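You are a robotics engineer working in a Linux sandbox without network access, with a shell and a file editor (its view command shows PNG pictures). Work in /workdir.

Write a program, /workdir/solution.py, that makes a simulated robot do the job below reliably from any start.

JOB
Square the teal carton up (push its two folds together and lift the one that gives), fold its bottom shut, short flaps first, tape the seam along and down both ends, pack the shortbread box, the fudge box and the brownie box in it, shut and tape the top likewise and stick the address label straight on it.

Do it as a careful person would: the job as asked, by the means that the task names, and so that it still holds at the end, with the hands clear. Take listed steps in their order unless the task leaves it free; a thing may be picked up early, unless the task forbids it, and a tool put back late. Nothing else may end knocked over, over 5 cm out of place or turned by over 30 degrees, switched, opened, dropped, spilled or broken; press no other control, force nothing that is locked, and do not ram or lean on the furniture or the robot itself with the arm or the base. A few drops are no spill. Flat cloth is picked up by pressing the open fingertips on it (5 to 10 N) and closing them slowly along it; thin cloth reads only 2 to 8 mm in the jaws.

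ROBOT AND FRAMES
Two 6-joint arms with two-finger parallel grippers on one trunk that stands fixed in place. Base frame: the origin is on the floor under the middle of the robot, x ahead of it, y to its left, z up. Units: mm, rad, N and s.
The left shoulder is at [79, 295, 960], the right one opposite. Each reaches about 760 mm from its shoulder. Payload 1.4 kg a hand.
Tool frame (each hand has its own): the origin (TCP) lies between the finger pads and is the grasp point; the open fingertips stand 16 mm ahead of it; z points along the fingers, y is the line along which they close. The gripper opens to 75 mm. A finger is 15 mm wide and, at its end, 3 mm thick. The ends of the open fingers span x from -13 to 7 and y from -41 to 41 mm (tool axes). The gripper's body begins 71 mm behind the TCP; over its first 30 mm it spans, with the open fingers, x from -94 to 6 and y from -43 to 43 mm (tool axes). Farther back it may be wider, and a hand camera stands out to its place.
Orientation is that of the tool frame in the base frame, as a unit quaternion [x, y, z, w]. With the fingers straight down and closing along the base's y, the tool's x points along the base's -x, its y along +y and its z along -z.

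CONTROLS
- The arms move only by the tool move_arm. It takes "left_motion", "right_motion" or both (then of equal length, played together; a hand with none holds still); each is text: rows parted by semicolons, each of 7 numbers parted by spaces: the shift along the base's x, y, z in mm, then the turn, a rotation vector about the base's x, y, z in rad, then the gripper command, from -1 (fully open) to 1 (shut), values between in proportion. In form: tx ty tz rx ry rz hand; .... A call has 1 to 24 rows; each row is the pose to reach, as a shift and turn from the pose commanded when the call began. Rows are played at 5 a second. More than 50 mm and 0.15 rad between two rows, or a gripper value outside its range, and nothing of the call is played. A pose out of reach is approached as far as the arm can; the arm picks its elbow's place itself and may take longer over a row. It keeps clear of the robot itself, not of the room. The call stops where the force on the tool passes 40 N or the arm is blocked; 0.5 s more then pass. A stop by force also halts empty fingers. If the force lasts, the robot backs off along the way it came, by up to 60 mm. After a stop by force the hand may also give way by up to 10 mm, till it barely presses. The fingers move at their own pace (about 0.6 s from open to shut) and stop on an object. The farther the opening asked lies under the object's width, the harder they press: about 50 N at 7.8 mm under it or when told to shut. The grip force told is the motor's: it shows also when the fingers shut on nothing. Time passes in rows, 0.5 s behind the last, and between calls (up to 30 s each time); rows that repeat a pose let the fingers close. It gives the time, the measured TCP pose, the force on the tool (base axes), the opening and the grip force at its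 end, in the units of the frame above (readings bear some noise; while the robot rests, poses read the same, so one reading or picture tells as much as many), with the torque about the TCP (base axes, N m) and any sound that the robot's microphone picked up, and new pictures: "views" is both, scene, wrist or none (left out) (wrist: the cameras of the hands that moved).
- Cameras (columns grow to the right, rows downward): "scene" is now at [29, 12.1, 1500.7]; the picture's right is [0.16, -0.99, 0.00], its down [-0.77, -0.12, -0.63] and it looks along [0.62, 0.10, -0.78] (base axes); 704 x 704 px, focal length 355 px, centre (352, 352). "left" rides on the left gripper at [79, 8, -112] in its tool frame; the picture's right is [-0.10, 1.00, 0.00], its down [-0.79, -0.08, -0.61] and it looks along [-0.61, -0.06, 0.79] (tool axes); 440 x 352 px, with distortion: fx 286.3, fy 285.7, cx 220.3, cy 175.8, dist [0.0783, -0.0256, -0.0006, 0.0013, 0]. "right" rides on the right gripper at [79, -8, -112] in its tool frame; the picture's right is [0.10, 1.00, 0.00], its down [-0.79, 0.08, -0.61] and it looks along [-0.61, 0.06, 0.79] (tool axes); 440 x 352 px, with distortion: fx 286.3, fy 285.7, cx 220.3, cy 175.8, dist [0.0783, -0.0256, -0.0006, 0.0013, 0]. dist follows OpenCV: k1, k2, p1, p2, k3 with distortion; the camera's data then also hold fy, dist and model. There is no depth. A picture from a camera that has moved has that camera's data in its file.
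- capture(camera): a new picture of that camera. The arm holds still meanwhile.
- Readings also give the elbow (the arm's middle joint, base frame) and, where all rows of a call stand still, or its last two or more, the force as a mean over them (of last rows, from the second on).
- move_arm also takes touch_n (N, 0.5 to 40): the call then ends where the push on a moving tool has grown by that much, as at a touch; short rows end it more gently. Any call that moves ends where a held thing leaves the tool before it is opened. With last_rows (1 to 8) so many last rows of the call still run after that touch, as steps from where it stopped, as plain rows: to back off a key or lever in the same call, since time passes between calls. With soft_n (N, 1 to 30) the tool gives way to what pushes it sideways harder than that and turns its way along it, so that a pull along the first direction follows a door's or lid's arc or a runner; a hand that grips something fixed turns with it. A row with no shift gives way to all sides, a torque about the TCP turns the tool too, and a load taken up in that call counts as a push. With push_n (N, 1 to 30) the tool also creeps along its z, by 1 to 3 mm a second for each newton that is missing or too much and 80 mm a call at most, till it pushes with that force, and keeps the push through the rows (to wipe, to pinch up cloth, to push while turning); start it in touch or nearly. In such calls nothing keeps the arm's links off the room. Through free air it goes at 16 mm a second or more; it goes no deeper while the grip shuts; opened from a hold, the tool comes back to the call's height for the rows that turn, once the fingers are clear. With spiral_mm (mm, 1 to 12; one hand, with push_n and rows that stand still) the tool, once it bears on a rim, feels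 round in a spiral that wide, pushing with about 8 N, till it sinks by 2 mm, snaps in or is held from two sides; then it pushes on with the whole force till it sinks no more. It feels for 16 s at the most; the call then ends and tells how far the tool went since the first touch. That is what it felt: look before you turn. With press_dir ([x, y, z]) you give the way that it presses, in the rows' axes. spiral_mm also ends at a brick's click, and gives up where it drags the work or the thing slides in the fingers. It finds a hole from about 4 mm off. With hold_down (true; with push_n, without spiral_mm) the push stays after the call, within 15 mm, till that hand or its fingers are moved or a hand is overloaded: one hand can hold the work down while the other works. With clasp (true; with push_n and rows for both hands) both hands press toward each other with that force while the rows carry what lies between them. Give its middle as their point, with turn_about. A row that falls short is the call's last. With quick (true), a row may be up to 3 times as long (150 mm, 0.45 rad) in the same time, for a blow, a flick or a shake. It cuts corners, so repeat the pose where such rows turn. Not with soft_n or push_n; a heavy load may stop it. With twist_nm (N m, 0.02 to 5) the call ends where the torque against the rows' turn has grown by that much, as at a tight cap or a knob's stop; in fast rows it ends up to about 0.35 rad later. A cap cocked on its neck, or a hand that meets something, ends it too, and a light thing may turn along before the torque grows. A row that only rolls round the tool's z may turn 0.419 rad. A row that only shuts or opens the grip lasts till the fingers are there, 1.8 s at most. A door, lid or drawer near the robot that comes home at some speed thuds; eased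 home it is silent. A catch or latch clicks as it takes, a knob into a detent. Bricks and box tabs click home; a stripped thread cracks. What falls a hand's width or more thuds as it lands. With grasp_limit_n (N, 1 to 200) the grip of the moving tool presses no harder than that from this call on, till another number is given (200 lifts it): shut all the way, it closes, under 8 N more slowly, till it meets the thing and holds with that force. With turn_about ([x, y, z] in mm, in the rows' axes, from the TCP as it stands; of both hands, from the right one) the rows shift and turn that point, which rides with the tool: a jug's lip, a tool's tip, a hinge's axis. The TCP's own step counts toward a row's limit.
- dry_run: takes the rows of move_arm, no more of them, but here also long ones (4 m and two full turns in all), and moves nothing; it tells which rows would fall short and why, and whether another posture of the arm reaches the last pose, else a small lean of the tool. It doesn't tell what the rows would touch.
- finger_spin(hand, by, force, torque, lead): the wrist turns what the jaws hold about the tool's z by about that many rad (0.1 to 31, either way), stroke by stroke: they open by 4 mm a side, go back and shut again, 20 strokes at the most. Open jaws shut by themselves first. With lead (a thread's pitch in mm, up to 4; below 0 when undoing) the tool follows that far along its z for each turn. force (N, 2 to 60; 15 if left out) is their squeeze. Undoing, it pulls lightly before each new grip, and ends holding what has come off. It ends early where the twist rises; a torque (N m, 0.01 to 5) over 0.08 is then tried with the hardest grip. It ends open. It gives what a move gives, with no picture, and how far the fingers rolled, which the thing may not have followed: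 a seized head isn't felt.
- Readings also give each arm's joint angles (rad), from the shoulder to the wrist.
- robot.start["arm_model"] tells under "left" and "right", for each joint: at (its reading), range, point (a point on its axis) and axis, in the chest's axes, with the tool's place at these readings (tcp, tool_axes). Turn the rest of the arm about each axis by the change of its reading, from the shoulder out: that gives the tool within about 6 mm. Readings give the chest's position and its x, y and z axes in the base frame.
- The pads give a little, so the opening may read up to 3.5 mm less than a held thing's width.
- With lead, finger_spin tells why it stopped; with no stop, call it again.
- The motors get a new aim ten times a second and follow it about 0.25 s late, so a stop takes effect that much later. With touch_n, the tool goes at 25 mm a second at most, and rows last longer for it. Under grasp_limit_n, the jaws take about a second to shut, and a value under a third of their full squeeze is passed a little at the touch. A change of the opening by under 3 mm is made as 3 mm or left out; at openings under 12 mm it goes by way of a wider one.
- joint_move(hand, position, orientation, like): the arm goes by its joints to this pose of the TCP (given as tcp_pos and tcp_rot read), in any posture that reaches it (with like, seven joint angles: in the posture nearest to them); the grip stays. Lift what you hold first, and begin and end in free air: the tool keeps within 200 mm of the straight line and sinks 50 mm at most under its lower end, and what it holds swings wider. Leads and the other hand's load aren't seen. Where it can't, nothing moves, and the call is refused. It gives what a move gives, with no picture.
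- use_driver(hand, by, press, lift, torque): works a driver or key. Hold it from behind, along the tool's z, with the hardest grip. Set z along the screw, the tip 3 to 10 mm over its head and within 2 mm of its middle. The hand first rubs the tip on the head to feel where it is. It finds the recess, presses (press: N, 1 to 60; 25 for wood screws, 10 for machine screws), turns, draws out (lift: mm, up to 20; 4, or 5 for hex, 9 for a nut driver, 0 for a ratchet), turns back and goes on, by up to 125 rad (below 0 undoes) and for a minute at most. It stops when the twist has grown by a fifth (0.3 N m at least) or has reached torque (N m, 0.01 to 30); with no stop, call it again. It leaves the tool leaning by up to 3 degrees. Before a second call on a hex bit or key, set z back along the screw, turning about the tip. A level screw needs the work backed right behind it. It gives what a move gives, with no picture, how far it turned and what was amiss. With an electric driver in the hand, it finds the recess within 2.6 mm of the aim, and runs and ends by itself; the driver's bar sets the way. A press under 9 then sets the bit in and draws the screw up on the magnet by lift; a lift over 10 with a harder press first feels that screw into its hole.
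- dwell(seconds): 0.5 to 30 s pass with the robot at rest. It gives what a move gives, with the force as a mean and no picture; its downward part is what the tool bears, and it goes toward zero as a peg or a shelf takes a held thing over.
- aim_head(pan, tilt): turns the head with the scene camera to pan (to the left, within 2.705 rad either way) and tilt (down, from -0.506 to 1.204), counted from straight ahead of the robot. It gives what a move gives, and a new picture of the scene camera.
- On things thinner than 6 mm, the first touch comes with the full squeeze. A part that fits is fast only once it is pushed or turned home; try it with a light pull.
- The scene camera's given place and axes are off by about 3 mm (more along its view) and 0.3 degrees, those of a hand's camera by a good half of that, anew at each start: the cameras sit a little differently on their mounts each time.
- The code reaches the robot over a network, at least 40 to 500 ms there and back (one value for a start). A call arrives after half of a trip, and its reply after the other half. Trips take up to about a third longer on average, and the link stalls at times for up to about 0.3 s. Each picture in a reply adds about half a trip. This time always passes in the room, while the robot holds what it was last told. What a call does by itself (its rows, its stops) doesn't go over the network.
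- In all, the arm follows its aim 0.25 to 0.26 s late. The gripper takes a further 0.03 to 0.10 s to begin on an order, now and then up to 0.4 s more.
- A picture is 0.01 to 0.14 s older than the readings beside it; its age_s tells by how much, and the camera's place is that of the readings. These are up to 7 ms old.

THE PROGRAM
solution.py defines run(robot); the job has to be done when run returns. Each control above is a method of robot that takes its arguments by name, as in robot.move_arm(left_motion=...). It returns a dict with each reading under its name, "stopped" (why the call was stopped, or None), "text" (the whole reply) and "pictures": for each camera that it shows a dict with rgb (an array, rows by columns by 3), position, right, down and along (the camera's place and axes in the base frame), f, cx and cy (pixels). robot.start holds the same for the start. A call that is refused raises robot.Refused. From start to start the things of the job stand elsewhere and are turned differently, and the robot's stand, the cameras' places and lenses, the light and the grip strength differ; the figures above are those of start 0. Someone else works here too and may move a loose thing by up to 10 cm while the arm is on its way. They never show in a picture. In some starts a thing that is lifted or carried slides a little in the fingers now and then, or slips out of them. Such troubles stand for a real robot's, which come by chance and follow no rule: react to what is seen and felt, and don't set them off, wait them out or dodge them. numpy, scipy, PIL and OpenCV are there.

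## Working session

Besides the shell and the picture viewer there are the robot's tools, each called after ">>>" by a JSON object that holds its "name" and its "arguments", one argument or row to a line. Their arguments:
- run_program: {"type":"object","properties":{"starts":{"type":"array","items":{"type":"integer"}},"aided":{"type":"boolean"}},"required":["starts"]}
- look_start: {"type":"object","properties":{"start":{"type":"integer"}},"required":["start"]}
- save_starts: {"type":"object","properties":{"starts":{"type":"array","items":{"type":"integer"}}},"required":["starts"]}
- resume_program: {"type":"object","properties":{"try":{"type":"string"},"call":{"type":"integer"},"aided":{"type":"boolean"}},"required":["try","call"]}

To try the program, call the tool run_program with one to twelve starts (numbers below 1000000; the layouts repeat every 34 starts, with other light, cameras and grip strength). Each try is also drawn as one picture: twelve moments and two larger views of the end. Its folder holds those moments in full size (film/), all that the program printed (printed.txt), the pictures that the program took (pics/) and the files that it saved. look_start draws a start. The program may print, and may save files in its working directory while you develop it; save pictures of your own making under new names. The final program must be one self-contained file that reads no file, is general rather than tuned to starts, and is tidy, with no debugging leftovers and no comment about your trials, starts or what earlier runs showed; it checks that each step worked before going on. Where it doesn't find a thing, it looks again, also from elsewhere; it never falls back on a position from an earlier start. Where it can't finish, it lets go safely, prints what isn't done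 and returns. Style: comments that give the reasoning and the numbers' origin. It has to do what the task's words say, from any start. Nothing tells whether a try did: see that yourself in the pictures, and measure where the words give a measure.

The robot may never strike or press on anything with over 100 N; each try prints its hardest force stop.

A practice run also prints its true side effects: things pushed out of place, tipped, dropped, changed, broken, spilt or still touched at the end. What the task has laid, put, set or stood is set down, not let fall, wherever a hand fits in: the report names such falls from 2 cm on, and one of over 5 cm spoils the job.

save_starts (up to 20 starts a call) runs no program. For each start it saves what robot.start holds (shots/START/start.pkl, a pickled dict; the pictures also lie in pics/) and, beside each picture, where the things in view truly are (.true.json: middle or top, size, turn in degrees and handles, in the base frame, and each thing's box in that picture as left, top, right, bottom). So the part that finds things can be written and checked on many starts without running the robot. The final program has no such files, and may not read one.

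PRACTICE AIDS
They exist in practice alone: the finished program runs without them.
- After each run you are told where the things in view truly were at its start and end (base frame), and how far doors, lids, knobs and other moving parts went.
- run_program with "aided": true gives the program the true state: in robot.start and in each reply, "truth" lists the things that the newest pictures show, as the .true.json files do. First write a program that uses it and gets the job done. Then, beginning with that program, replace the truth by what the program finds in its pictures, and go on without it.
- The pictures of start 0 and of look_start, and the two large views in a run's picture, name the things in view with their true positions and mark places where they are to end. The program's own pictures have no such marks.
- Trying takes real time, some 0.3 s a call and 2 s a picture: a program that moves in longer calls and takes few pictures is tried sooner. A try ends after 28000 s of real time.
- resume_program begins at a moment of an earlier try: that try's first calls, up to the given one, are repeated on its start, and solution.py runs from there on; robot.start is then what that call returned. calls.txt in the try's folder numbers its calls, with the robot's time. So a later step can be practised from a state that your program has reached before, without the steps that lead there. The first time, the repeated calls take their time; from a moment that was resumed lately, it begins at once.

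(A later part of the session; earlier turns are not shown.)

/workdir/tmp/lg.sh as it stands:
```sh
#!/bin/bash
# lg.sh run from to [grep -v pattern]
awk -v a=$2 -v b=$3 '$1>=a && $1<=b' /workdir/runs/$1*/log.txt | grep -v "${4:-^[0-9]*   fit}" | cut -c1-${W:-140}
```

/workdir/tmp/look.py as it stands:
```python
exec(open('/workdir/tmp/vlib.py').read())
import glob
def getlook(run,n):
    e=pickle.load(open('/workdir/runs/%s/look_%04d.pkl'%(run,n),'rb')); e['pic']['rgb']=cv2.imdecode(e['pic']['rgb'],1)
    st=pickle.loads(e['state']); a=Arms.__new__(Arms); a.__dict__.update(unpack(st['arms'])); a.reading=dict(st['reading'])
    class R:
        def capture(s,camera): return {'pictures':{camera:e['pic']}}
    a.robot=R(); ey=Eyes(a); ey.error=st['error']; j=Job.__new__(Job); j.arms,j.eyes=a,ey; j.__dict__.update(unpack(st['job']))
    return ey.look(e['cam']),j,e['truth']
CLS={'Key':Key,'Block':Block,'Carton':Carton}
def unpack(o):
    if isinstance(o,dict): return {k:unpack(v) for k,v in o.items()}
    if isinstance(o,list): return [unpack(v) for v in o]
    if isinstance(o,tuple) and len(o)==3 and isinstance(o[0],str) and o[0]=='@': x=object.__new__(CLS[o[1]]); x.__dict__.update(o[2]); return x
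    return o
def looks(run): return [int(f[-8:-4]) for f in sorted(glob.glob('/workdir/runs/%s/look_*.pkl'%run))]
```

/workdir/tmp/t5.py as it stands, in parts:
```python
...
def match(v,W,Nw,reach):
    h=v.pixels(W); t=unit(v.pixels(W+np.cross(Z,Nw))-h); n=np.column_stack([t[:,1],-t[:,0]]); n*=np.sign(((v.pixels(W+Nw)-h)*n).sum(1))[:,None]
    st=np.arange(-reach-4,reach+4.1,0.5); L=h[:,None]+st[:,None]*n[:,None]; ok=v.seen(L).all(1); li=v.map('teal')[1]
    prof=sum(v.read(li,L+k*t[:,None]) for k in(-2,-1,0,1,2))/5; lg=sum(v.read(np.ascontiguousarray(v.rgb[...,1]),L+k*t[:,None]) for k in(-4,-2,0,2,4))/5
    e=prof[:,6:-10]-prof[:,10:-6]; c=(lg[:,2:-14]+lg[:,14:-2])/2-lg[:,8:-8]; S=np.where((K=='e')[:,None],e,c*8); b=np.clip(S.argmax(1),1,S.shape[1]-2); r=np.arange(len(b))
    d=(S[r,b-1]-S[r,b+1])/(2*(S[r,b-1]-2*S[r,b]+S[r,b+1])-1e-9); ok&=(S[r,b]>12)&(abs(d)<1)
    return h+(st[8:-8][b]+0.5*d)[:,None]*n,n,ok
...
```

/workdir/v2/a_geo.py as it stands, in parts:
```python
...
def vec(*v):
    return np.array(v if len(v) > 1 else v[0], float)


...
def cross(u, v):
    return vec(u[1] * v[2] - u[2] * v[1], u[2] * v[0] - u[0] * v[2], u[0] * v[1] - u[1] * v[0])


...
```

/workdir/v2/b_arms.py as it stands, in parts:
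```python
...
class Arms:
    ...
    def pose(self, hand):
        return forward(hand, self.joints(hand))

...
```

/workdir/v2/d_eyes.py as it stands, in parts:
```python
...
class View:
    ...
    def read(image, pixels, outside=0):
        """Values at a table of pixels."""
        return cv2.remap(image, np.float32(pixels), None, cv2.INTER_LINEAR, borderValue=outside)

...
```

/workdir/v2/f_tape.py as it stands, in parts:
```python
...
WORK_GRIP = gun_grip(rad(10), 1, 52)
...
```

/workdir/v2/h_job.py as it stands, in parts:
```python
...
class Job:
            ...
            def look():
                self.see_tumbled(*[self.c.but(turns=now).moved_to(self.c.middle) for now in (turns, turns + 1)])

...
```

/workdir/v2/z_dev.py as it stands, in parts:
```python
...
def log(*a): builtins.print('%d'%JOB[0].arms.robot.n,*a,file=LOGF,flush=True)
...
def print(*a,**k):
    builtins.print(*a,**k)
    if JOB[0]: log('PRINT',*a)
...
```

```bash
cd /workdir; cat v2/e_steps.py
```

```text
# ------------------------------------------------------------ squaring up

def flap_hand(c, dip, skew, side):
    """The right hand pointing along the back wall's bottom flap when that is raised by dip.

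    Its camera is on the right, unless the carton is turned so far left that the wrist can't roll there.
    """
    along = c.R @ vec(0, np.cos(dip), -np.sin(dip))
    return axes(along * np.cos(skew) - c.R[:, 0] * np.sin(skew), x=c.R[:, 0] * side)


def lower_finger(p, R, width, force=ZERO):
    """The key that puts the tip of the lower finger at p."""
    return Key(p + R[:, 1] * np.sign(R[2, 1]) * width / 2, R, width, force)


PRY_X = -75.0  # along the back wall's flap, from its middle: here the front wall's flap lies flat beneath it, 5 mm lower
GRIP_X, GRIP_REACH = -10.0, 25.0


def crease(c, x=GRIP_X):
    return c.at(*(c.rise + (x, -RIM['long'], CARD / 2)))


def raised(c, dip):
    """Unit vectors out along the back wall's bottom flap, and off its outer face."""
    return c.R @ vec(0, -np.cos(dip), np.sin(dip)), c.R @ vec(0, np.sin(dip), np.cos(dip))


def flap_edge(c, angle, x=PRY_X):
    out, off = raised(c, angle)
    return crease(c, x) + FLAP * out - CARD / 2 * off


def flap_key(c, dip, skew, side, x=GRIP_X, reach=GRIP_REACH, width=0.0):
    return Key(crease(c, x) + reach * raised(c, dip)[0], flap_hand(c, dip, skew, side), width)


def pick_flap_keys(c, v, side):
    """The left hand holds the flat carton down; the right wedges the upper flap's edge up, bends it and takes it."""
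    turn, dip, lift, x, y = v
    z = heading(turn, dip)
    hold = Key(c.at(x, y, CARD), axes(z, y=cross(Z, z)), 75)
    R = flap_hand(c, lift, 0, side)
    right = [lower_finger(flap_edge(c, 0) + 12 * c.R[:, 1] + 60 * Z, R, PRY_WIDTH)]
    for angle, over in ((0, 6), (rad(27), 20)):
        right.append(lower_finger(flap_edge(c, angle) + over * R[:, 2], R, PRY_WIDTH, 6 * raised(c, lift)[1]))
    right += [flap_key(c, angle, 0, side, PRY_X, 55).but(torque=-LONG_NM * c.R[:, 0]) for angle in (lift, rad(60))]
    right += [flap_key(c, lift, 0, side, PRY_X, reach, 44) for reach in (55, 84)]
    return {'left': [hold.but(60 * Z)] + [hold.but(force=-HOLD_N * Z - 2 * c.R[:, 1])] * 6, 'right': right}


def entry_keys(c, lift, skew, side):
    """The jaws slide over the raised flap, and close in as they near the table."""
    way = (RAISED, 92, 50), (RAISED, 68, 50), (lift, 48, 38), (lift, GRIP_REACH, 16)
    return [flap_key(c, angle, skew, side, reach=reach, width=width).but(R=flap_hand(c, lift, skew, side)) for angle, reach, width in way]


RAISED = rad(34)
HOLD_N = 16.0
PRY_WIDTH = 36.0
LONG_NM = 0.4


def swing_stages(c, v):
    """The carton as the left fold is pushed toward the right one and that rises."""
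    return [c.but(x=c.x + shift[0], y=c.y + shift[1], shear=shear) for shear in rad(np.arange(4, 105, 10))
            for shift in [c.R @ vec(v[5], v[6], 0) * np.clip(shear / rad(80) - 0.3, 0, 1)]]


def swing_keys(c, v, side):
    turn, dip0, dip1, lift, skew = v[:5]
    left, right = [], []
    for now in swing_stages(c, v):
        wall = c.R @ now.rise / SHORT
        push = (5 - 1.1 * now.shear) * cross(c.R[:, 1], wall)
        z = heading(turn, dip0 + (dip1 - dip0) * min(1, now.shear / rad(80)))
        left.append(Key(now.at(-LONG / 2, -20, 0) + 28 * wall - 5 * unit(push), axes(z, x=cross(z, Z)), 0, push))
        key = flap_key(now, lift, skew, side)
        right.append(key.but(force=-push, torque=cross(left[-1].p - key.p, -push) / 1000))
    return {'left': left, 'right': right}


def overbend_stages(c):
    return [c.but(shear=s) for s in np.linspace(c.shear, rad(135), 4)]


def overbend_keys(c, lift, skew, side):
    keys = []
    for now in overbend_stages(c):
        key, force = flap_key(now, lift, skew, side), -5 * Z - c.R[:, 0] * (now.shear < rad(125))
        keys.append(key.but(force=force, torque=cross(now.at(-70, -RIM['long'], 0) - key.p, force) / 1000))
    return keys


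def with_flap(c, dip):
    return c.but(flaps={**c.flaps, (BOTTOM, 'back'): -dip})


def camera_side(c):
    return 1 if inverse('right', crease(c), flap_hand(c, rad(55), 0, 1))[1] > 0.15 else -1


def plan_pry(c, things):
    def margins(v):
        keys = pick_flap_keys(c, v, camera_side(c))
        return np.r_[rate(keys, things, table=False), 45 - v[4] / 3, 25 + v[3] / 4, 90 - 85 * v[2], 30 * v[1]]
    v, margin = best(margins, [*rad([-65, 70, 45]), 20, 10], [*rad([-110, 42, 35]), -30, -20], [*rad([-20, 85, 55]), 80, 45])
    return pick_flap_keys(c, v, camera_side(c)), v[2], margin


def plan_swing(c, things):
    side = camera_side(c)

    def margins(v):
        stages = swing_stages(c, v)
        keys = {h: k[::2] for h, k in swing_keys(c, v, side).items()}
        bent = overbend_stages(stages[-1])
        walls = np.vstack([s.panels()[name].corners() for s in bent[1::2] for name in ('left', (TOP, 'left'), (BOTTOM, 'left'))])
        return np.r_[rate(keys, things, lambda i: [stages[2 * i].panels()[n] for n in ('left', (BOTTOM, 'left'), (BOTTOM, 'front'))], 35),
                     rate({'right': entry_keys(c, *v[3:5], side)[:1] + overbend_keys(stages[-1], *v[3:5], side)[1::2]}, things),
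                     min(b.distance(walls).min() for b in things), v[5] - 25, 50 - abs(v[6]) / 2]
    swing, margin = best(margins, [*rad([-70, 70, 42, 35, 0]), 70, 0], [*rad([-100, 38, 28, 28, -30]), 0, 0], [*rad([-35, 85, 70, 50, 30]), 100, 40])
    return swing, side, margin


# ------------------------------------------------------------- standing up

def hanging(c, key):
    """Corners of a carton held by its flap, in the tool's axes."""
    return (np.vstack([b.corners() for b in c.blocks()]) - key.p) @ key.R


def stand_keys(c, key, to, dip, skew, side):
    """Half a turn of the wrist swings the carton from lying to hanging by its flap, with that end up."""
    flap = with_flap(to, 0.7 * dip).panels()[BOTTOM, 'back']
    along = -flap.R[:, 1]
    R = axes(along * np.cos(skew) - to.R[:, 0] * np.sin(skew), x=to.R[:, 0] * side)
    end = Key(flap.at(0, GRIP_REACH - FLAP / 2, 0) + GRIP_X * to.R[:, 0], R)
    corners = np.vstack([hanging(with_flap(c, dip), key), hanging(with_flap(c, dip - rad(25)), key)])
    q0, q1 = solve('right', [key, end])[0]
    keys = [key.but(25 * Z)]
    for part in np.linspace(0, 1, 9):
        R = forward('right', q0 + (q1 - q0) * part)[1]
        p = key.p + (end.p - key.p) * part
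        p[2] = TABLE + 20 - (corners @ R[2]).min()
        keys.append(Key(p, R, 0, Z))
    return keys + [end.but(force=-2 * Z)], corners


# ------------------------------------------------------------ turning over

CLASP = 7.0  # N; the carton weighs 1 N, and still swivels freely between two fingertips at this force
PIVOT = vec(0, 0, -50)  # where the short walls are clasped, from their middle in the carton's own axes


def clasp_key(c, hand, pivot, v):
    """A corner of the shut fingertips on the short wall on the hand's own side."""
    turn, dip, roll = v[:3] if hand == 'left' else v[3:]
    inward = SIDE[hand] * c.R[:, 0]
    z = heading(azimuth(inward) + turn, dip)
    R = axes(z, y=cross(Z, z)) @ spin(2, roll)
    return Key(pivot - (LONG / 2 + CARD) * inward + R @ (np.clip(inward @ R * 3, -1, 1) * (7, 3, 0)), R, 0, CLASP * inward)


def lay_down_keys(c, to, v):
    """Lifted between two fingertips near its front wall, the carton tilts onto its back wall by its own weight.

    The edge on which it tilts is 180 mm from the fingertips, and hardly leaves the table.
    """
    start, end = [now.middle + now.R @ PIVOT for now in (c, to)]
    over = vec(*(end - 30 * cross(Z, to.R[:, 0]))[:2], TABLE + 192)
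    paths = {}
    for hand in HANDS:
        keys = [clasp_key(now, hand, p, v) for now, p in ((c, start), (to, over), (to, end - 3 * Z))]
        first, last = [[k.but(-gap * unit(k.force), force=ZERO) for gap in (25, 0)] for k in keys[::2]]
        paths[hand] = first + [keys[0], keys[1].but(weight=0.5), keys[2]] + last[::-1]
    return paths


def plan_lay_down(c, to, things):
    # The ends of the carton sweep discs about the fingertips, which the hands keep off.
    def margins(_, v):
        keys = {h: [k[i] for i in (0, 2, 3, 4, 6)] for h, k in lay_down_keys(c, to, v).items()}
        middles = (keys['left'][i].p / 2 + keys['right'][i].p / 2 for i in range(5))
        swept = [[Block(m, spin(2, now.yaw), (LONG + 2 * CARD, 300, 300))] for m, now in zip(middles, (c, c, to, to, to))]
        slant = [abs(k[1].R[:, :2].T @ unit(k[1].force)).min() for k in keys.values()]
        return np.r_[rate(keys, things, swept.__getitem__, 30), 150 * min(slant)]
    firsts = [[0.3, 0.55, 0, -1.0, 0.65, roll] for roll in (0.4, 1.0, 1.6)]
    _, v, margin = best_of(margins, [(None, first, [-0.7, 0.2, -1.8, -1.4, 0.2, -1.8], [0.7, 1.0, 1.8, 0.3, 1.2, 1.8]) for first in firsts], 150)
    return lay_down_keys(c, to, v), margin


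def upright_keys(c, to, name, v, side):
    """A lying carton is taken by its upper flap, turned just above the table and stood on it.

    A level hand would have its wrist on the robot's plate, so it begins with a part of the turn.
    """
    aside, skew, begun = v
    grip = grip_key(c, name, c.flaps[name], 44, aside, skew, side)
    corners = np.vstack([b.corners() for b in c.blocks()]) - c.middle
    keys = []
    for part in np.linspace(begun, 1, 7):
        turn = from_vector(part * to_vector(to.R @ c.R.T))
        middle = vec(*(c.middle + part * (to.middle - c.middle))[:2], TABLE + 14 - (corners @ turn[2]).min())
        keys.append(Key(middle + turn @ (grip.p - c.middle), turn @ grip.R, weight=1.0, centre=(c.middle - grip.p) @ grip.R))
    first, last = grip.but(R=keys[0].R, width=50), keys[-1].but(-14 * Z, weight=0, width=30)
    entry = first.but(45 * c.panels()[name].R[:, 1] - 15 * grip.R[:, 2])
    return [entry, first, first.but(8 * Z, width=0)] + keys + [last.but(width=0, force=-1.5 * Z), last, last.but(70 * Z)]


def plan_upright(c, to, things):
    name = TOP, 'front'
    others = [[b for panel, b in now.panels().items() if panel != name] for now in (c, to)]

    def margins(way, v):
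        keys = upright_keys(c, to, name, v, way[1])
        return np.r_[rate({way[0]: keys[:2] + keys[-2:]}, things, lambda i: others[i // 2], 30), rate({way[0]: keys[3:10:2]}, things), 45 - 100 * v[2]]
    ranges = [([aside * s, -skew * s, 0.15], [-50, min(0, -1.1 * s), 0], [50, max(0, -1.1 * s), 0.24]) for s in (1, -1) for aside, skew in ((20, 0.6), (0, 0.9))]
    (hand, side), v, margin = best_of(margins, [((h, s), *r) for h in HANDS for s in (1, -1) for r in ranges], 50)
    return hand, upright_keys(c, to, name, v, side), margin, v


# ---------------------------------------------------------------- folding

def long_walls(c):
    """Of a standing carton, the wall toward the robot and the one away from it."""
    return ('front', 'back') if c.turns == 1 else ('back', 'front')


def folded(c, walls, angle):
    return c.but(flaps={**c.flaps, **{(upper_end(c), wall): angle for wall in walls}})


def on_flap(c, wall, angle, reach, aside):
    """A point on the outer face of an upper flap that is folded by angle, and the face's normal."""
    flap = folded(c, [wall], angle).panels()[upper_end(c), wall]
    across = c.R[:, 0] if wall in ('front', 'back') else cross(Z, c.R[:, 0])
    return flap.at(0, reach - FLAP / 2, CARD / 2) + aside * across, flap.R[:, 2]


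def grip_key(c, name, angle, reach, aside, skew, side):
    """The fingers on both faces of a flap that is folded by angle, pointing at its crease."""
    flap = c.but(flaps={**c.flaps, name: angle}).panels()[name]
    across, along = flap.R[:, 0], flap.R[:, 1]
    R = axes(across * np.sin(skew) - along * np.cos(skew), x=across * side)
    return Key(flap.at(aside, reach - FLAP / 2, 0), R)


def bend_keys(c, wall, v, side):
    """A flap is bent by turning the hand that grips it: that puts no sideways force on the light carton."""
    aside, skew, end = v
    name, short = (upper_end(c), wall), wall in HANDS
    keys = [grip_key(c, name, angle, 52, aside, skew, side) for angle in np.linspace(c.flaps[name], end, 6)]
    hinge = unit(cross(*[c.but(flaps={**c.flaps, name: a}).panels()[name].R[:, 1] for a in (0, 1)]))
    rest = grip_key(c, name, 0.58 * end, 52, aside, skew, side)
    # Enough weight is put on the wall below for the crease's torque not to tip the carton.
    down, wall_top = -(2.5 if short else 5) * Z, c.panels()[wall].middle
    torque = (SHORT_NM if short else LONG_NM) * hinge
    return ([keys[0].but(-55 * keys[0].R[:, 2], width=40), keys[0].but(width=40), keys[0]]
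            + [k.but(force=down, torque=torque + (not short) * cross(wall_top - k.p, down) / 1000) for k in keys[1:]]
            + [rest, rest.but(width=30), rest.but(-55 * rest.R[:, 2], width=30)])


def plan_bend(c, wall, things, rounds=80):
    others = [b for name, b in c.panels().items() if name != (upper_end(c), wall)]
    if wall in HANDS:
        ranges = [([-30 * skew, skew, rad(48)], [-30, -0.9, rad(42)], [30, 0.9, rad(60)]) for skew in (-0.6, 0, 0.6)]
    else:  # a long flap is taken by a corner, so far askew that the gripper's body passes beyond the other one's end
        ranges = [([84 * s, -1.2 * s, rad(75)], [84 * s, min(-1.14 * s, -1.5 * s), rad(74)], [84 * s, max(-1.14 * s, -1.5 * s), rad(76)]) for s in (1, -1)]

    def margins(way, v):
        keys = bend_keys(c, wall, v, way[1])
        return np.r_[rate({way[0]: [keys[i] for i in (0, 1, 5, 6, 7)]}, things, lambda i: others, 30), (v[2] - rad(25)) * 80]
    (hand, side), v, margin = best_of(margins, [((h, s), *r) for h in HANDS for s in (1, -1) for r in ranges], rounds)
    return hand, side, margin, v


SHORT_NM = 0.25
LEVER = 55.0
OVERBENT = rad(142)  # a flap springs back to 0.6 of the angle at which it was held


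def short_key(c, hand, angle, push, v, lever=LEVER):
    """A fingertip on the short flap on the hand's own side."""
    turn0, turn1, dip0, dip1, roll, aside = v[:6] if hand == 'left' else v[6:]
    inward, part = SIDE[hand] * c.R[:, 0], np.clip((angle - rad(30)) / (OVERBENT - rad(30)), 0, 1)
    p, normal = on_flap(c, hand, angle, lever, aside)
    z = heading(azimuth(inward) + SIDE[hand] * (turn0 + (turn1 - turn0) * part), dip0 + (dip1 - dip0) * part)
    R = axes(z, x=-inward) @ spin(2, SIDE[hand] * roll)
    # The flap trails the aim, and a push that leans toward the crease would slide the tip there.
    way = -on_flap(c, hand, angle - rad(18), lever, aside)[1]
    # In a carton that has sprung out of square the flaps would land on the long walls' rims: they are steered between them.
    steer = np.clip((np.pi / 2 - c.shear) / rad(10), 0, 0.55) * np.interp(angle, rad([50, 75, 115, 135]), (0, 1, 1, 0))
    return Key(p + R @ (np.clip(normal @ R * 3, -1, 1) * (7, 3, 0)), R, 0, push * (way + steer * cross(Z, inward)))


def short_state(c, hand, tip):
    """How far a short flap is folded if this fingertip lies on it, and how far from the crease that is."""
    inward = SIDE[hand] * c.R[:, 0]
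    offset = tip - c.middle + (LONG + CARD) / 2 * inward - RIM['short'] * Z
    return np.arctan2(offset @ inward, offset[2]) + 5 / LEVER, np.hypot(offset @ inward, offset[2])


def plan_short(c, things, rounds=300):
    """Both short flaps are pushed in at once, so that the light carton stays where it is."""
    fixed = [b for name, b in c.panels().items() if name in HANDS or name in ((upper_end(c), 'front'), (upper_end(c), 'back'))]

    def margins(v):
        keys = {h: [short_key(c, h, a, SHORT_NM * 1000 / LEVER, v) for a in (rad(30), rad(70), rad(105), OVERBENT)] for h in HANDS}
        return np.r_[rate(keys, things, lambda i: fixed, 15), [10 + 100 * solve(h, [short_key(c, h, 0, 0, v)])[2][0] for h in HANDS]]
    # The first guesses come from a long search for cartons at the station.
    first = [-0.1, -0.1, 0.61, 1.19, 1.6, 10, 1.19, 0.7, 0.61, 1.12, -0.5, 7] if c.turns == 1 else [-0.1, -0.5, 0.61, 1.15, 1.64, 10, 1, 0.57, 0.93, 1.08, -0.5, 10]
    return best(margins, first, [-0.5, -0.6, rad(35), rad(62), -0.6, -30] * 2, [1.3, 1.5, rad(70), rad(88), 1.7, 15] * 2, rounds)


def drag_keys(c, to, wall, v, side):
    """A standing carton is drawn to another place by one of its upper flaps."""
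    name = upper_end(c), wall
    stages = [c.but(yaw=c.yaw + (to.yaw - c.yaw) * part).moved_to(c.middle + (to.middle - c.middle) * part) for part in np.linspace(0, 1, 5)]
    keys = [grip_key(now, name, c.flaps[name], 40, *v, side) for now in stages]
    first, last = keys[0].but(width=40), keys[-1].but(width=30)
    return [first.but(-65 * first.R[:, 2]), first, keys[0]] + [k.but(5 * Z) for k in keys] + [keys[-1], last, last.but(-65 * last.R[:, 2])], stages


def plan_drag(c, to, things, rounds=40):
    def margins(way, v):
        hand, wall, side = way
        keys, stages = drag_keys(c, to, wall, v, side)
        others = [[b for name, b in now.panels().items() if name != (upper_end(c), wall)] for now in stages[::4]]
        return rate({hand: [keys[i] for i in (0, 1, -2, -1)]}, things, lambda i: others[i // 2], 30)
    ways = [(h, w, s) for h in HANDS for w in WALLS for s in (1, -1) if abs(c.flaps[upper_end(c), w]) < rad(50)]
    (hand, wall, side), v, margin = best_of(margins, [(way, [0, 0], [-25, -0.7], [25, 0.7]) for way in ways], rounds)
    return hand, drag_keys(c, to, wall, v, side)[0], margin, v
```

```bash
cd /workdir; cat > tmp/g1.py <<'E'
exec(open('/workdir/tmp/look.py').read())
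import re,subprocess
for l in subprocess.getoutput('grep -H " grip (" runs/08*/log.txt').splitlines():
    run,n=re.match(r'runs/(\w+)/log.txt:(\d+)',l).groups(); n=int(n)
    v,job,T=getlook(run,n); t=T.get('red tape gun'); tip,R=job.arms.pose('right')
    G=R@WORK_GRIP[1].T; roller=tip-G@WORK_GRIP[0]
    side=cross(Z,job.c.R[:,0])
    cm=job.c.middle; 
    print(run,n,l.split('grip')[1][7:30],'true',t and {k:t[k] for k in t if k in('centre','yaw','tilt')},'believed',np.round(roller+G@vec(-141,46,0)),'tilt %.1f'%np.degrees(np.arccos(G[2,2])), 'lat %.1f'%((vec(t['centre'])-(roller+G@vec(-141,46,0)))@G[:,2]))
E
python3 tmp/g1.py; W=120 tmp/lg.sh 084_start8 112 140 XXX | cut -c1-130;  W=120 tmp/lg.sh 082_start11 494 502 XXX | cut -c1-130
```

```text
081_start11 217 ([-2.58,  0.53, -0.02]) true {'centre': [627.0, -281.0, 1004.0], 'yaw': 124.0, 'tilt': 91} believed [ 622. -274. 1001.] tilt 90.2 lat 0.6
081_start24 211 ([-1.24,  0.55, -0.01]) true {'centre': [646.0, -291.0, 1010.0], 'yaw': 126.0, 'tilt': 91} believed [ 637. -301. 1008.] tilt 90.2 lat -13.3
082_start11 483 ([-0.59,  1.54, -0.01]) true {'centre': [636.0, -272.0, 934.0], 'yaw': 128.0, 'tilt': 91} believed [ 630. -265.  928.] tilt 90.2 lat -0.0
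084_start11 237 ([-2.48,  0.92, -0.04]) true {'centre': [648.0, -266.0, 1001.0], 'yaw': 130.0, 'tilt': 91} believed [ 641. -259.  998.] tilt 89.8 lat -0.2
084_start11 508 ([-0.99,  1.59, -0.02]) true {'centre': [624.0, -303.0, 934.0], 'yaw': 121.0, 'tilt': 91} believed [ 617. -296.  927.] tilt 90.3 lat -1.8
084_start13 308 ([-1.41,  1.01, -0.04]) true {'centre': [619.0, -319.0, 1001.0], 'yaw': 127.0, 'tilt': 91} believed [ 615. -315.  998.] tilt 89.9 lat -0.6
084_start24 287 ([-5.7 , -0.45, -0.09]) true {'centre': [647.0, -273.0, 986.0], 'yaw': 130.0, 'tilt': 91} believed [ 639. -287.  995.] tilt 89.7 lat -15.4
084_start8 290 ([-4.02,  0.66, -0.08]) true {'centre': [654.0, -288.0, 995.0], 'yaw': 129.0, 'tilt': 91} believed [ 652. -295.  996.] tilt 90.2 lat -6.2
084_start8 502 ([-5.15, -1.06, -0.06]) true {'centre': [649.0, -295.0, 924.0], 'yaw': 133.0, 'tilt': 90} believed [ 649. -301.  923.] tilt 89.6 lat -4.1
112   fit right 20 523,5,-5 0.75 0.63
112 again right fudge box 523,5,-5 true 537,12,756,176,0
114   hold fudge box 47.0
115   hold fudge box 47.0
117   hold fudge box 46.8
119 again right fudge box 398,-477,1 true 402,-469,756,-178,0
119 SLIDE_FLAT
121   carton 12 0.95 522,-239 y-90 t0 s2 f0,0,0,0 true 525,-230 y-90 t0 s2 f0,0,0,0
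127   carton 30 0.99 489,-212 y-90 t0 s2 f0,0,0,0 true 492,-205 y-90 t0 s2 f0,0,0,0
127 RELAY shortbread box
127    plan_relay (78, 'left', -1, [-0.52, -0.1, 0.0, 0.0], '404,103,759')
130   fit left 20 405,84,-74 1.00 0.74
130 again left shortbread box 405,84,-74 true 404,90,759,107,0
132   hold shortbread box 49.3
133    ! stopped in row 4 (left hand): the held thing left the tool; the commanded pose is now the measured one
133 PRINT trying again: stopped in row 4 (left hand): the held thing left the tool; the commanded pose is now the measur
133 LET_GO
140   fit left 30 404,85,-73 1.00 0.82
140 locate shortbread box 404,85,-73 true 403,90,759,108,0
140 RELAY shortbread box
140    plan_relay (78, 'left', -1, [-0.52, -0.1, 0.0, 0.0], '404,103,759')
494   roll -118,18,85 -116,-1,18
495   roll -102,18,86 -108,0,19
496   roll -102,12,86 -100,10,3
497   roll -102,12,86 -102,5,1
498   roll -75,12,95 -65,10,-13
499   roll -45,12,105 -69,14,-20
500    ! stopped in row 8 (left hand): the held thing left the tool; the commanded pose is now the measured one
500 PRINT TROUBLE Trouble('stopped in row 8 (left hand): the held thing left the tool; the commanded pose is now the mea
500 PRINT 7:377 8:475
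```

```bash
cd /workdir; cat > tmp/sh.py <<'E'
import re,glob,sys,numpy as np
rows=[]
for f in sorted(glob.glob('/workdir/runs/*/log.txt')):
    if not any(a in f for a in sys.argv[1:]): continue
    for l in open(f):
        m=re.match(r'(\d+) +carton (\d+) ([\d.]+) (\S+),(\S+) y(\S+) t(\d) s(\d+) f(\S+) true (\S+),(\S+) y(\S+) t\d s(\d+) f(\S+)',l)
        if not m: continue
        g=m.groups(); e=np.hypot(float(g[3])-float(g[9]),float(g[4])-float(g[10])); dy=abs(float(g[5])-float(g[11]))
        df=max(abs(float(a)-float(b)) for a,b in zip(g[8].split(','),g[13].split(',')))
        if float(g[2])<0.72 or e>18 or dy>6: print(f[14:25],g[0],'span',g[1],g[2],'t'+g[6],'e%d dy%d df%d'%(e,dy,df))
E
python3 tmp/sh.py 084_
```

```text
084_start11 293 span 90 0.62 t1 e27 dy0 df0
084_start11 293 span 90 0.69 t2 e8 dy0 df0
084_start11 299 span 30 0.68 t2 e8 dy0 df0
084_start11 302 span 12 0.65 t2 e5 dy0 df0
084_start11 310 span 90 0.44 t2 e114 dy0 df0
084_start11 310 span 90 0.56 t3 e4 dy0 df0
084_start11 316 span 30 0.59 t3 e5 dy1 df0
084_start11 316 span 140 0.59 t3 e5 dy1 df0
084_start11 338 span 30 0.65 t3 e6 dy1 df0
084_start11 350 span 30 0.65 t3 e6 dy1 df0
084_start11 373 span 30 0.63 t3 e7 dy1 df0
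084_start11 375 span 12 0.51 t3 e3 dy0 df8
084_start11 379 span 30 0.64 t3 e5 dy0 df0
084_start11 381 span 12 0.56 t3 e5 dy3 df9
084_start11 385 span 30 0.66 t3 e3 dy0 df0
084_start11 387 span 12 0.51 t3 e8 dy4 df9
084_start11 397 span 30 0.64 t3 e7 dy1 df0
084_start11 399 span 12 0.58 t3 e4 dy1 df13
084_start11 409 span 30 0.65 t3 e6 dy0 df0
084_start11 428 span 30 0.66 t3 e6 dy0 df0
084_start11 437 span 30 0.59 t3 e6 dy0 df0
084_start11 437 span 140 0.59 t3 e6 dy0 df0
084_start11 439 span 12 0.61 t3 e5 dy0 df9
084_start11 450 span 30 0.64 t3 e4 dy0 df0
084_start11 464 span 30 0.63 t3 e4 dy0 df0
084_start11 476 span 30 0.65 t3 e4 dy0 df0
084_start11 488 span 30 0.63 t3 e4 dy0 df0
084_start11 500 span 30 0.66 t3 e4 dy0 df0
084_start11 551 span 30 0.60 t3 e3 dy0 df0
084_start11 551 span 140 0.60 t3 e3 dy0 df0
084_start11 576 span 30 0.60 t3 e5 dy0 df0
084_start11 576 span 140 0.60 t3 e5 dy0 df0
084_start13 244 span 30 0.67 t1 e2 dy0 df0
084_start13 262 span 12 0.69 t1 e5 dy1 df4
084_start13 364 span 90 0.42 t1 e28 dy0 df0
084_start13 364 span 90 0.66 t2 e5 dy0 df0
084_start13 370 span 30 0.66 t2 e5 dy0 df0
084_start13 373 span 12 0.63 t2 e5 dy0 df0
084_start13 381 span 90 0.31 t2 e14 dy0 df0
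084_start13 381 span 90 0.31 t3 e45 dy0 df0
084_start13 387 span 30 0.33 t3 e44 dy0 df0
084_start13 387 span 140 0.45 t3 e52 dy1 df0
084_start13 389 span 12 0.09 t3 e120 dy4 df14
084_start13 392 span 30 0.19 t3 e215 dy0 df0
084_start13 392 span 140 0.50 t3 e48 dy1 df0
084_start13 394 span 12 0.12 t3 e73 dy2 df19
084_start13 397 span 30 0.53 t3 e32 dy11 df1
084_start13 397 span 140 0.45 t3 e36 dy23 df1
084_start13 399 span 12 0.41 t3 e37 dy22 df24
084_start13 403 span 30 0.34 t3 e30 dy22 df1
084_start13 403 span 140 0.48 t3 e29 dy16 df1
084_start24 226 span 12 0.71 t1 e8 dy1 df42
084_start24 343 span 90 0.55 t1 e26 dy1 df0
084_start24 343 span 90 0.65 t2 e7 dy0 df0
084_start24 349 span 30 0.65 t2 e8 dy0 df0
084_start24 352 span 12 0.61 t2 e13 dy0 df0
084_start24 360 span 90 0.51 t2 e113 dy0 df0
084_start24 360 span 90 0.48 t3 e143 dy0 df0
084_start24 366 span 30 0.59 t3 e144 dy0 df0
084_start24 366 span 140 0.58 t3 e144 dy0 df0
084_start24 373 span 30 0.54 t3 e144 dy0 df0
084_start24 373 span 140 0.54 t3 e144 dy0 df0
084_start24 386 span 30 0.55 t3 e144 dy0 df0
084_start24 386 span 140 0.56 t3 e144 dy0 df0
084_start24 411 span 30 0.55 t3 e144 dy0 df0
084_start24 411 span 140 0.57 t3 e144 dy0 df0
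084_start24 434 span 30 0.52 t3 e145 dy0 df0
084_start24 434 span 140 0.56 t3 e145 dy0 df0
084_start24 441 span 30 0.54 t3 e145 dy0 df0
084_start24 441 span 140 0.59 t3 e145 dy0 df0
084_start24 467 span 30 0.56 t3 e144 dy0 df0
084_start24 467 span 140 0.60 t3 e143 dy0 df0
084_start24 469 span 12 0.68 t3 e17 dy2 df16
084_start24 474 span 30 0.61 t3 e145 dy0 df0
084_start24 476 span 12 0.68 t3 e18 dy1 df15
084_start24 481 span 30 0.59 t3 e144 dy0 df0
084_start24 481 span 140 0.59 t3 e144 dy0 df0
084_start24 483 span 12 0.68 t3 e17 dy1 df15
084_start24 488 span 30 0.59 t3 e145 dy0 df0
084_start24 488 span 140 0.57 t3 e144 dy0 df0
084_start24 490 span 12 0.64 t3 e18 dy3 df5
084_start24 500 span 30 0.67 t3 e144 dy0 df0
084_start24 502 span 12 0.68 t3 e13 dy2 df17
084_start8/ 348 span 90 0.59 t1 e28 dy0 df0
084_start8/ 357 span 12 0.65 t2 e9 dy0 df0
084_start8/ 365 span 90 0.48 t2 e114 dy0 df0
084_start8/ 365 span 90 0.64 t3 e12 dy1 df0
084_start8/ 371 span 30 0.68 t3 e13 dy1 df0
084_start8/ 383 span 30 0.71 t3 e14 dy2 df0
084_start8/ 394 span 30 0.67 t3 e13 dy2 df0
084_start8/ 418 span 30 0.71 t3 e13 dy1 df0
084_start8/ 420 span 12 0.67 t3 e11 dy2 df8
084_start8/ 467 span 30 0.66 t3 e12 dy0 df0
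084_start8/ 469 span 12 0.63 t3 e9 dy1 df9
084_start8/ 480 span 30 0.62 t3 e13 dy1 df0
084_start8/ 494 span 30 0.71 t3 e16 dy1 df0
084_start8/ 546 span 30 0.70 t3 e146 dy0 df0
084_start8/ 573 span 30 0.72 t3 e147 dy0 df0
```

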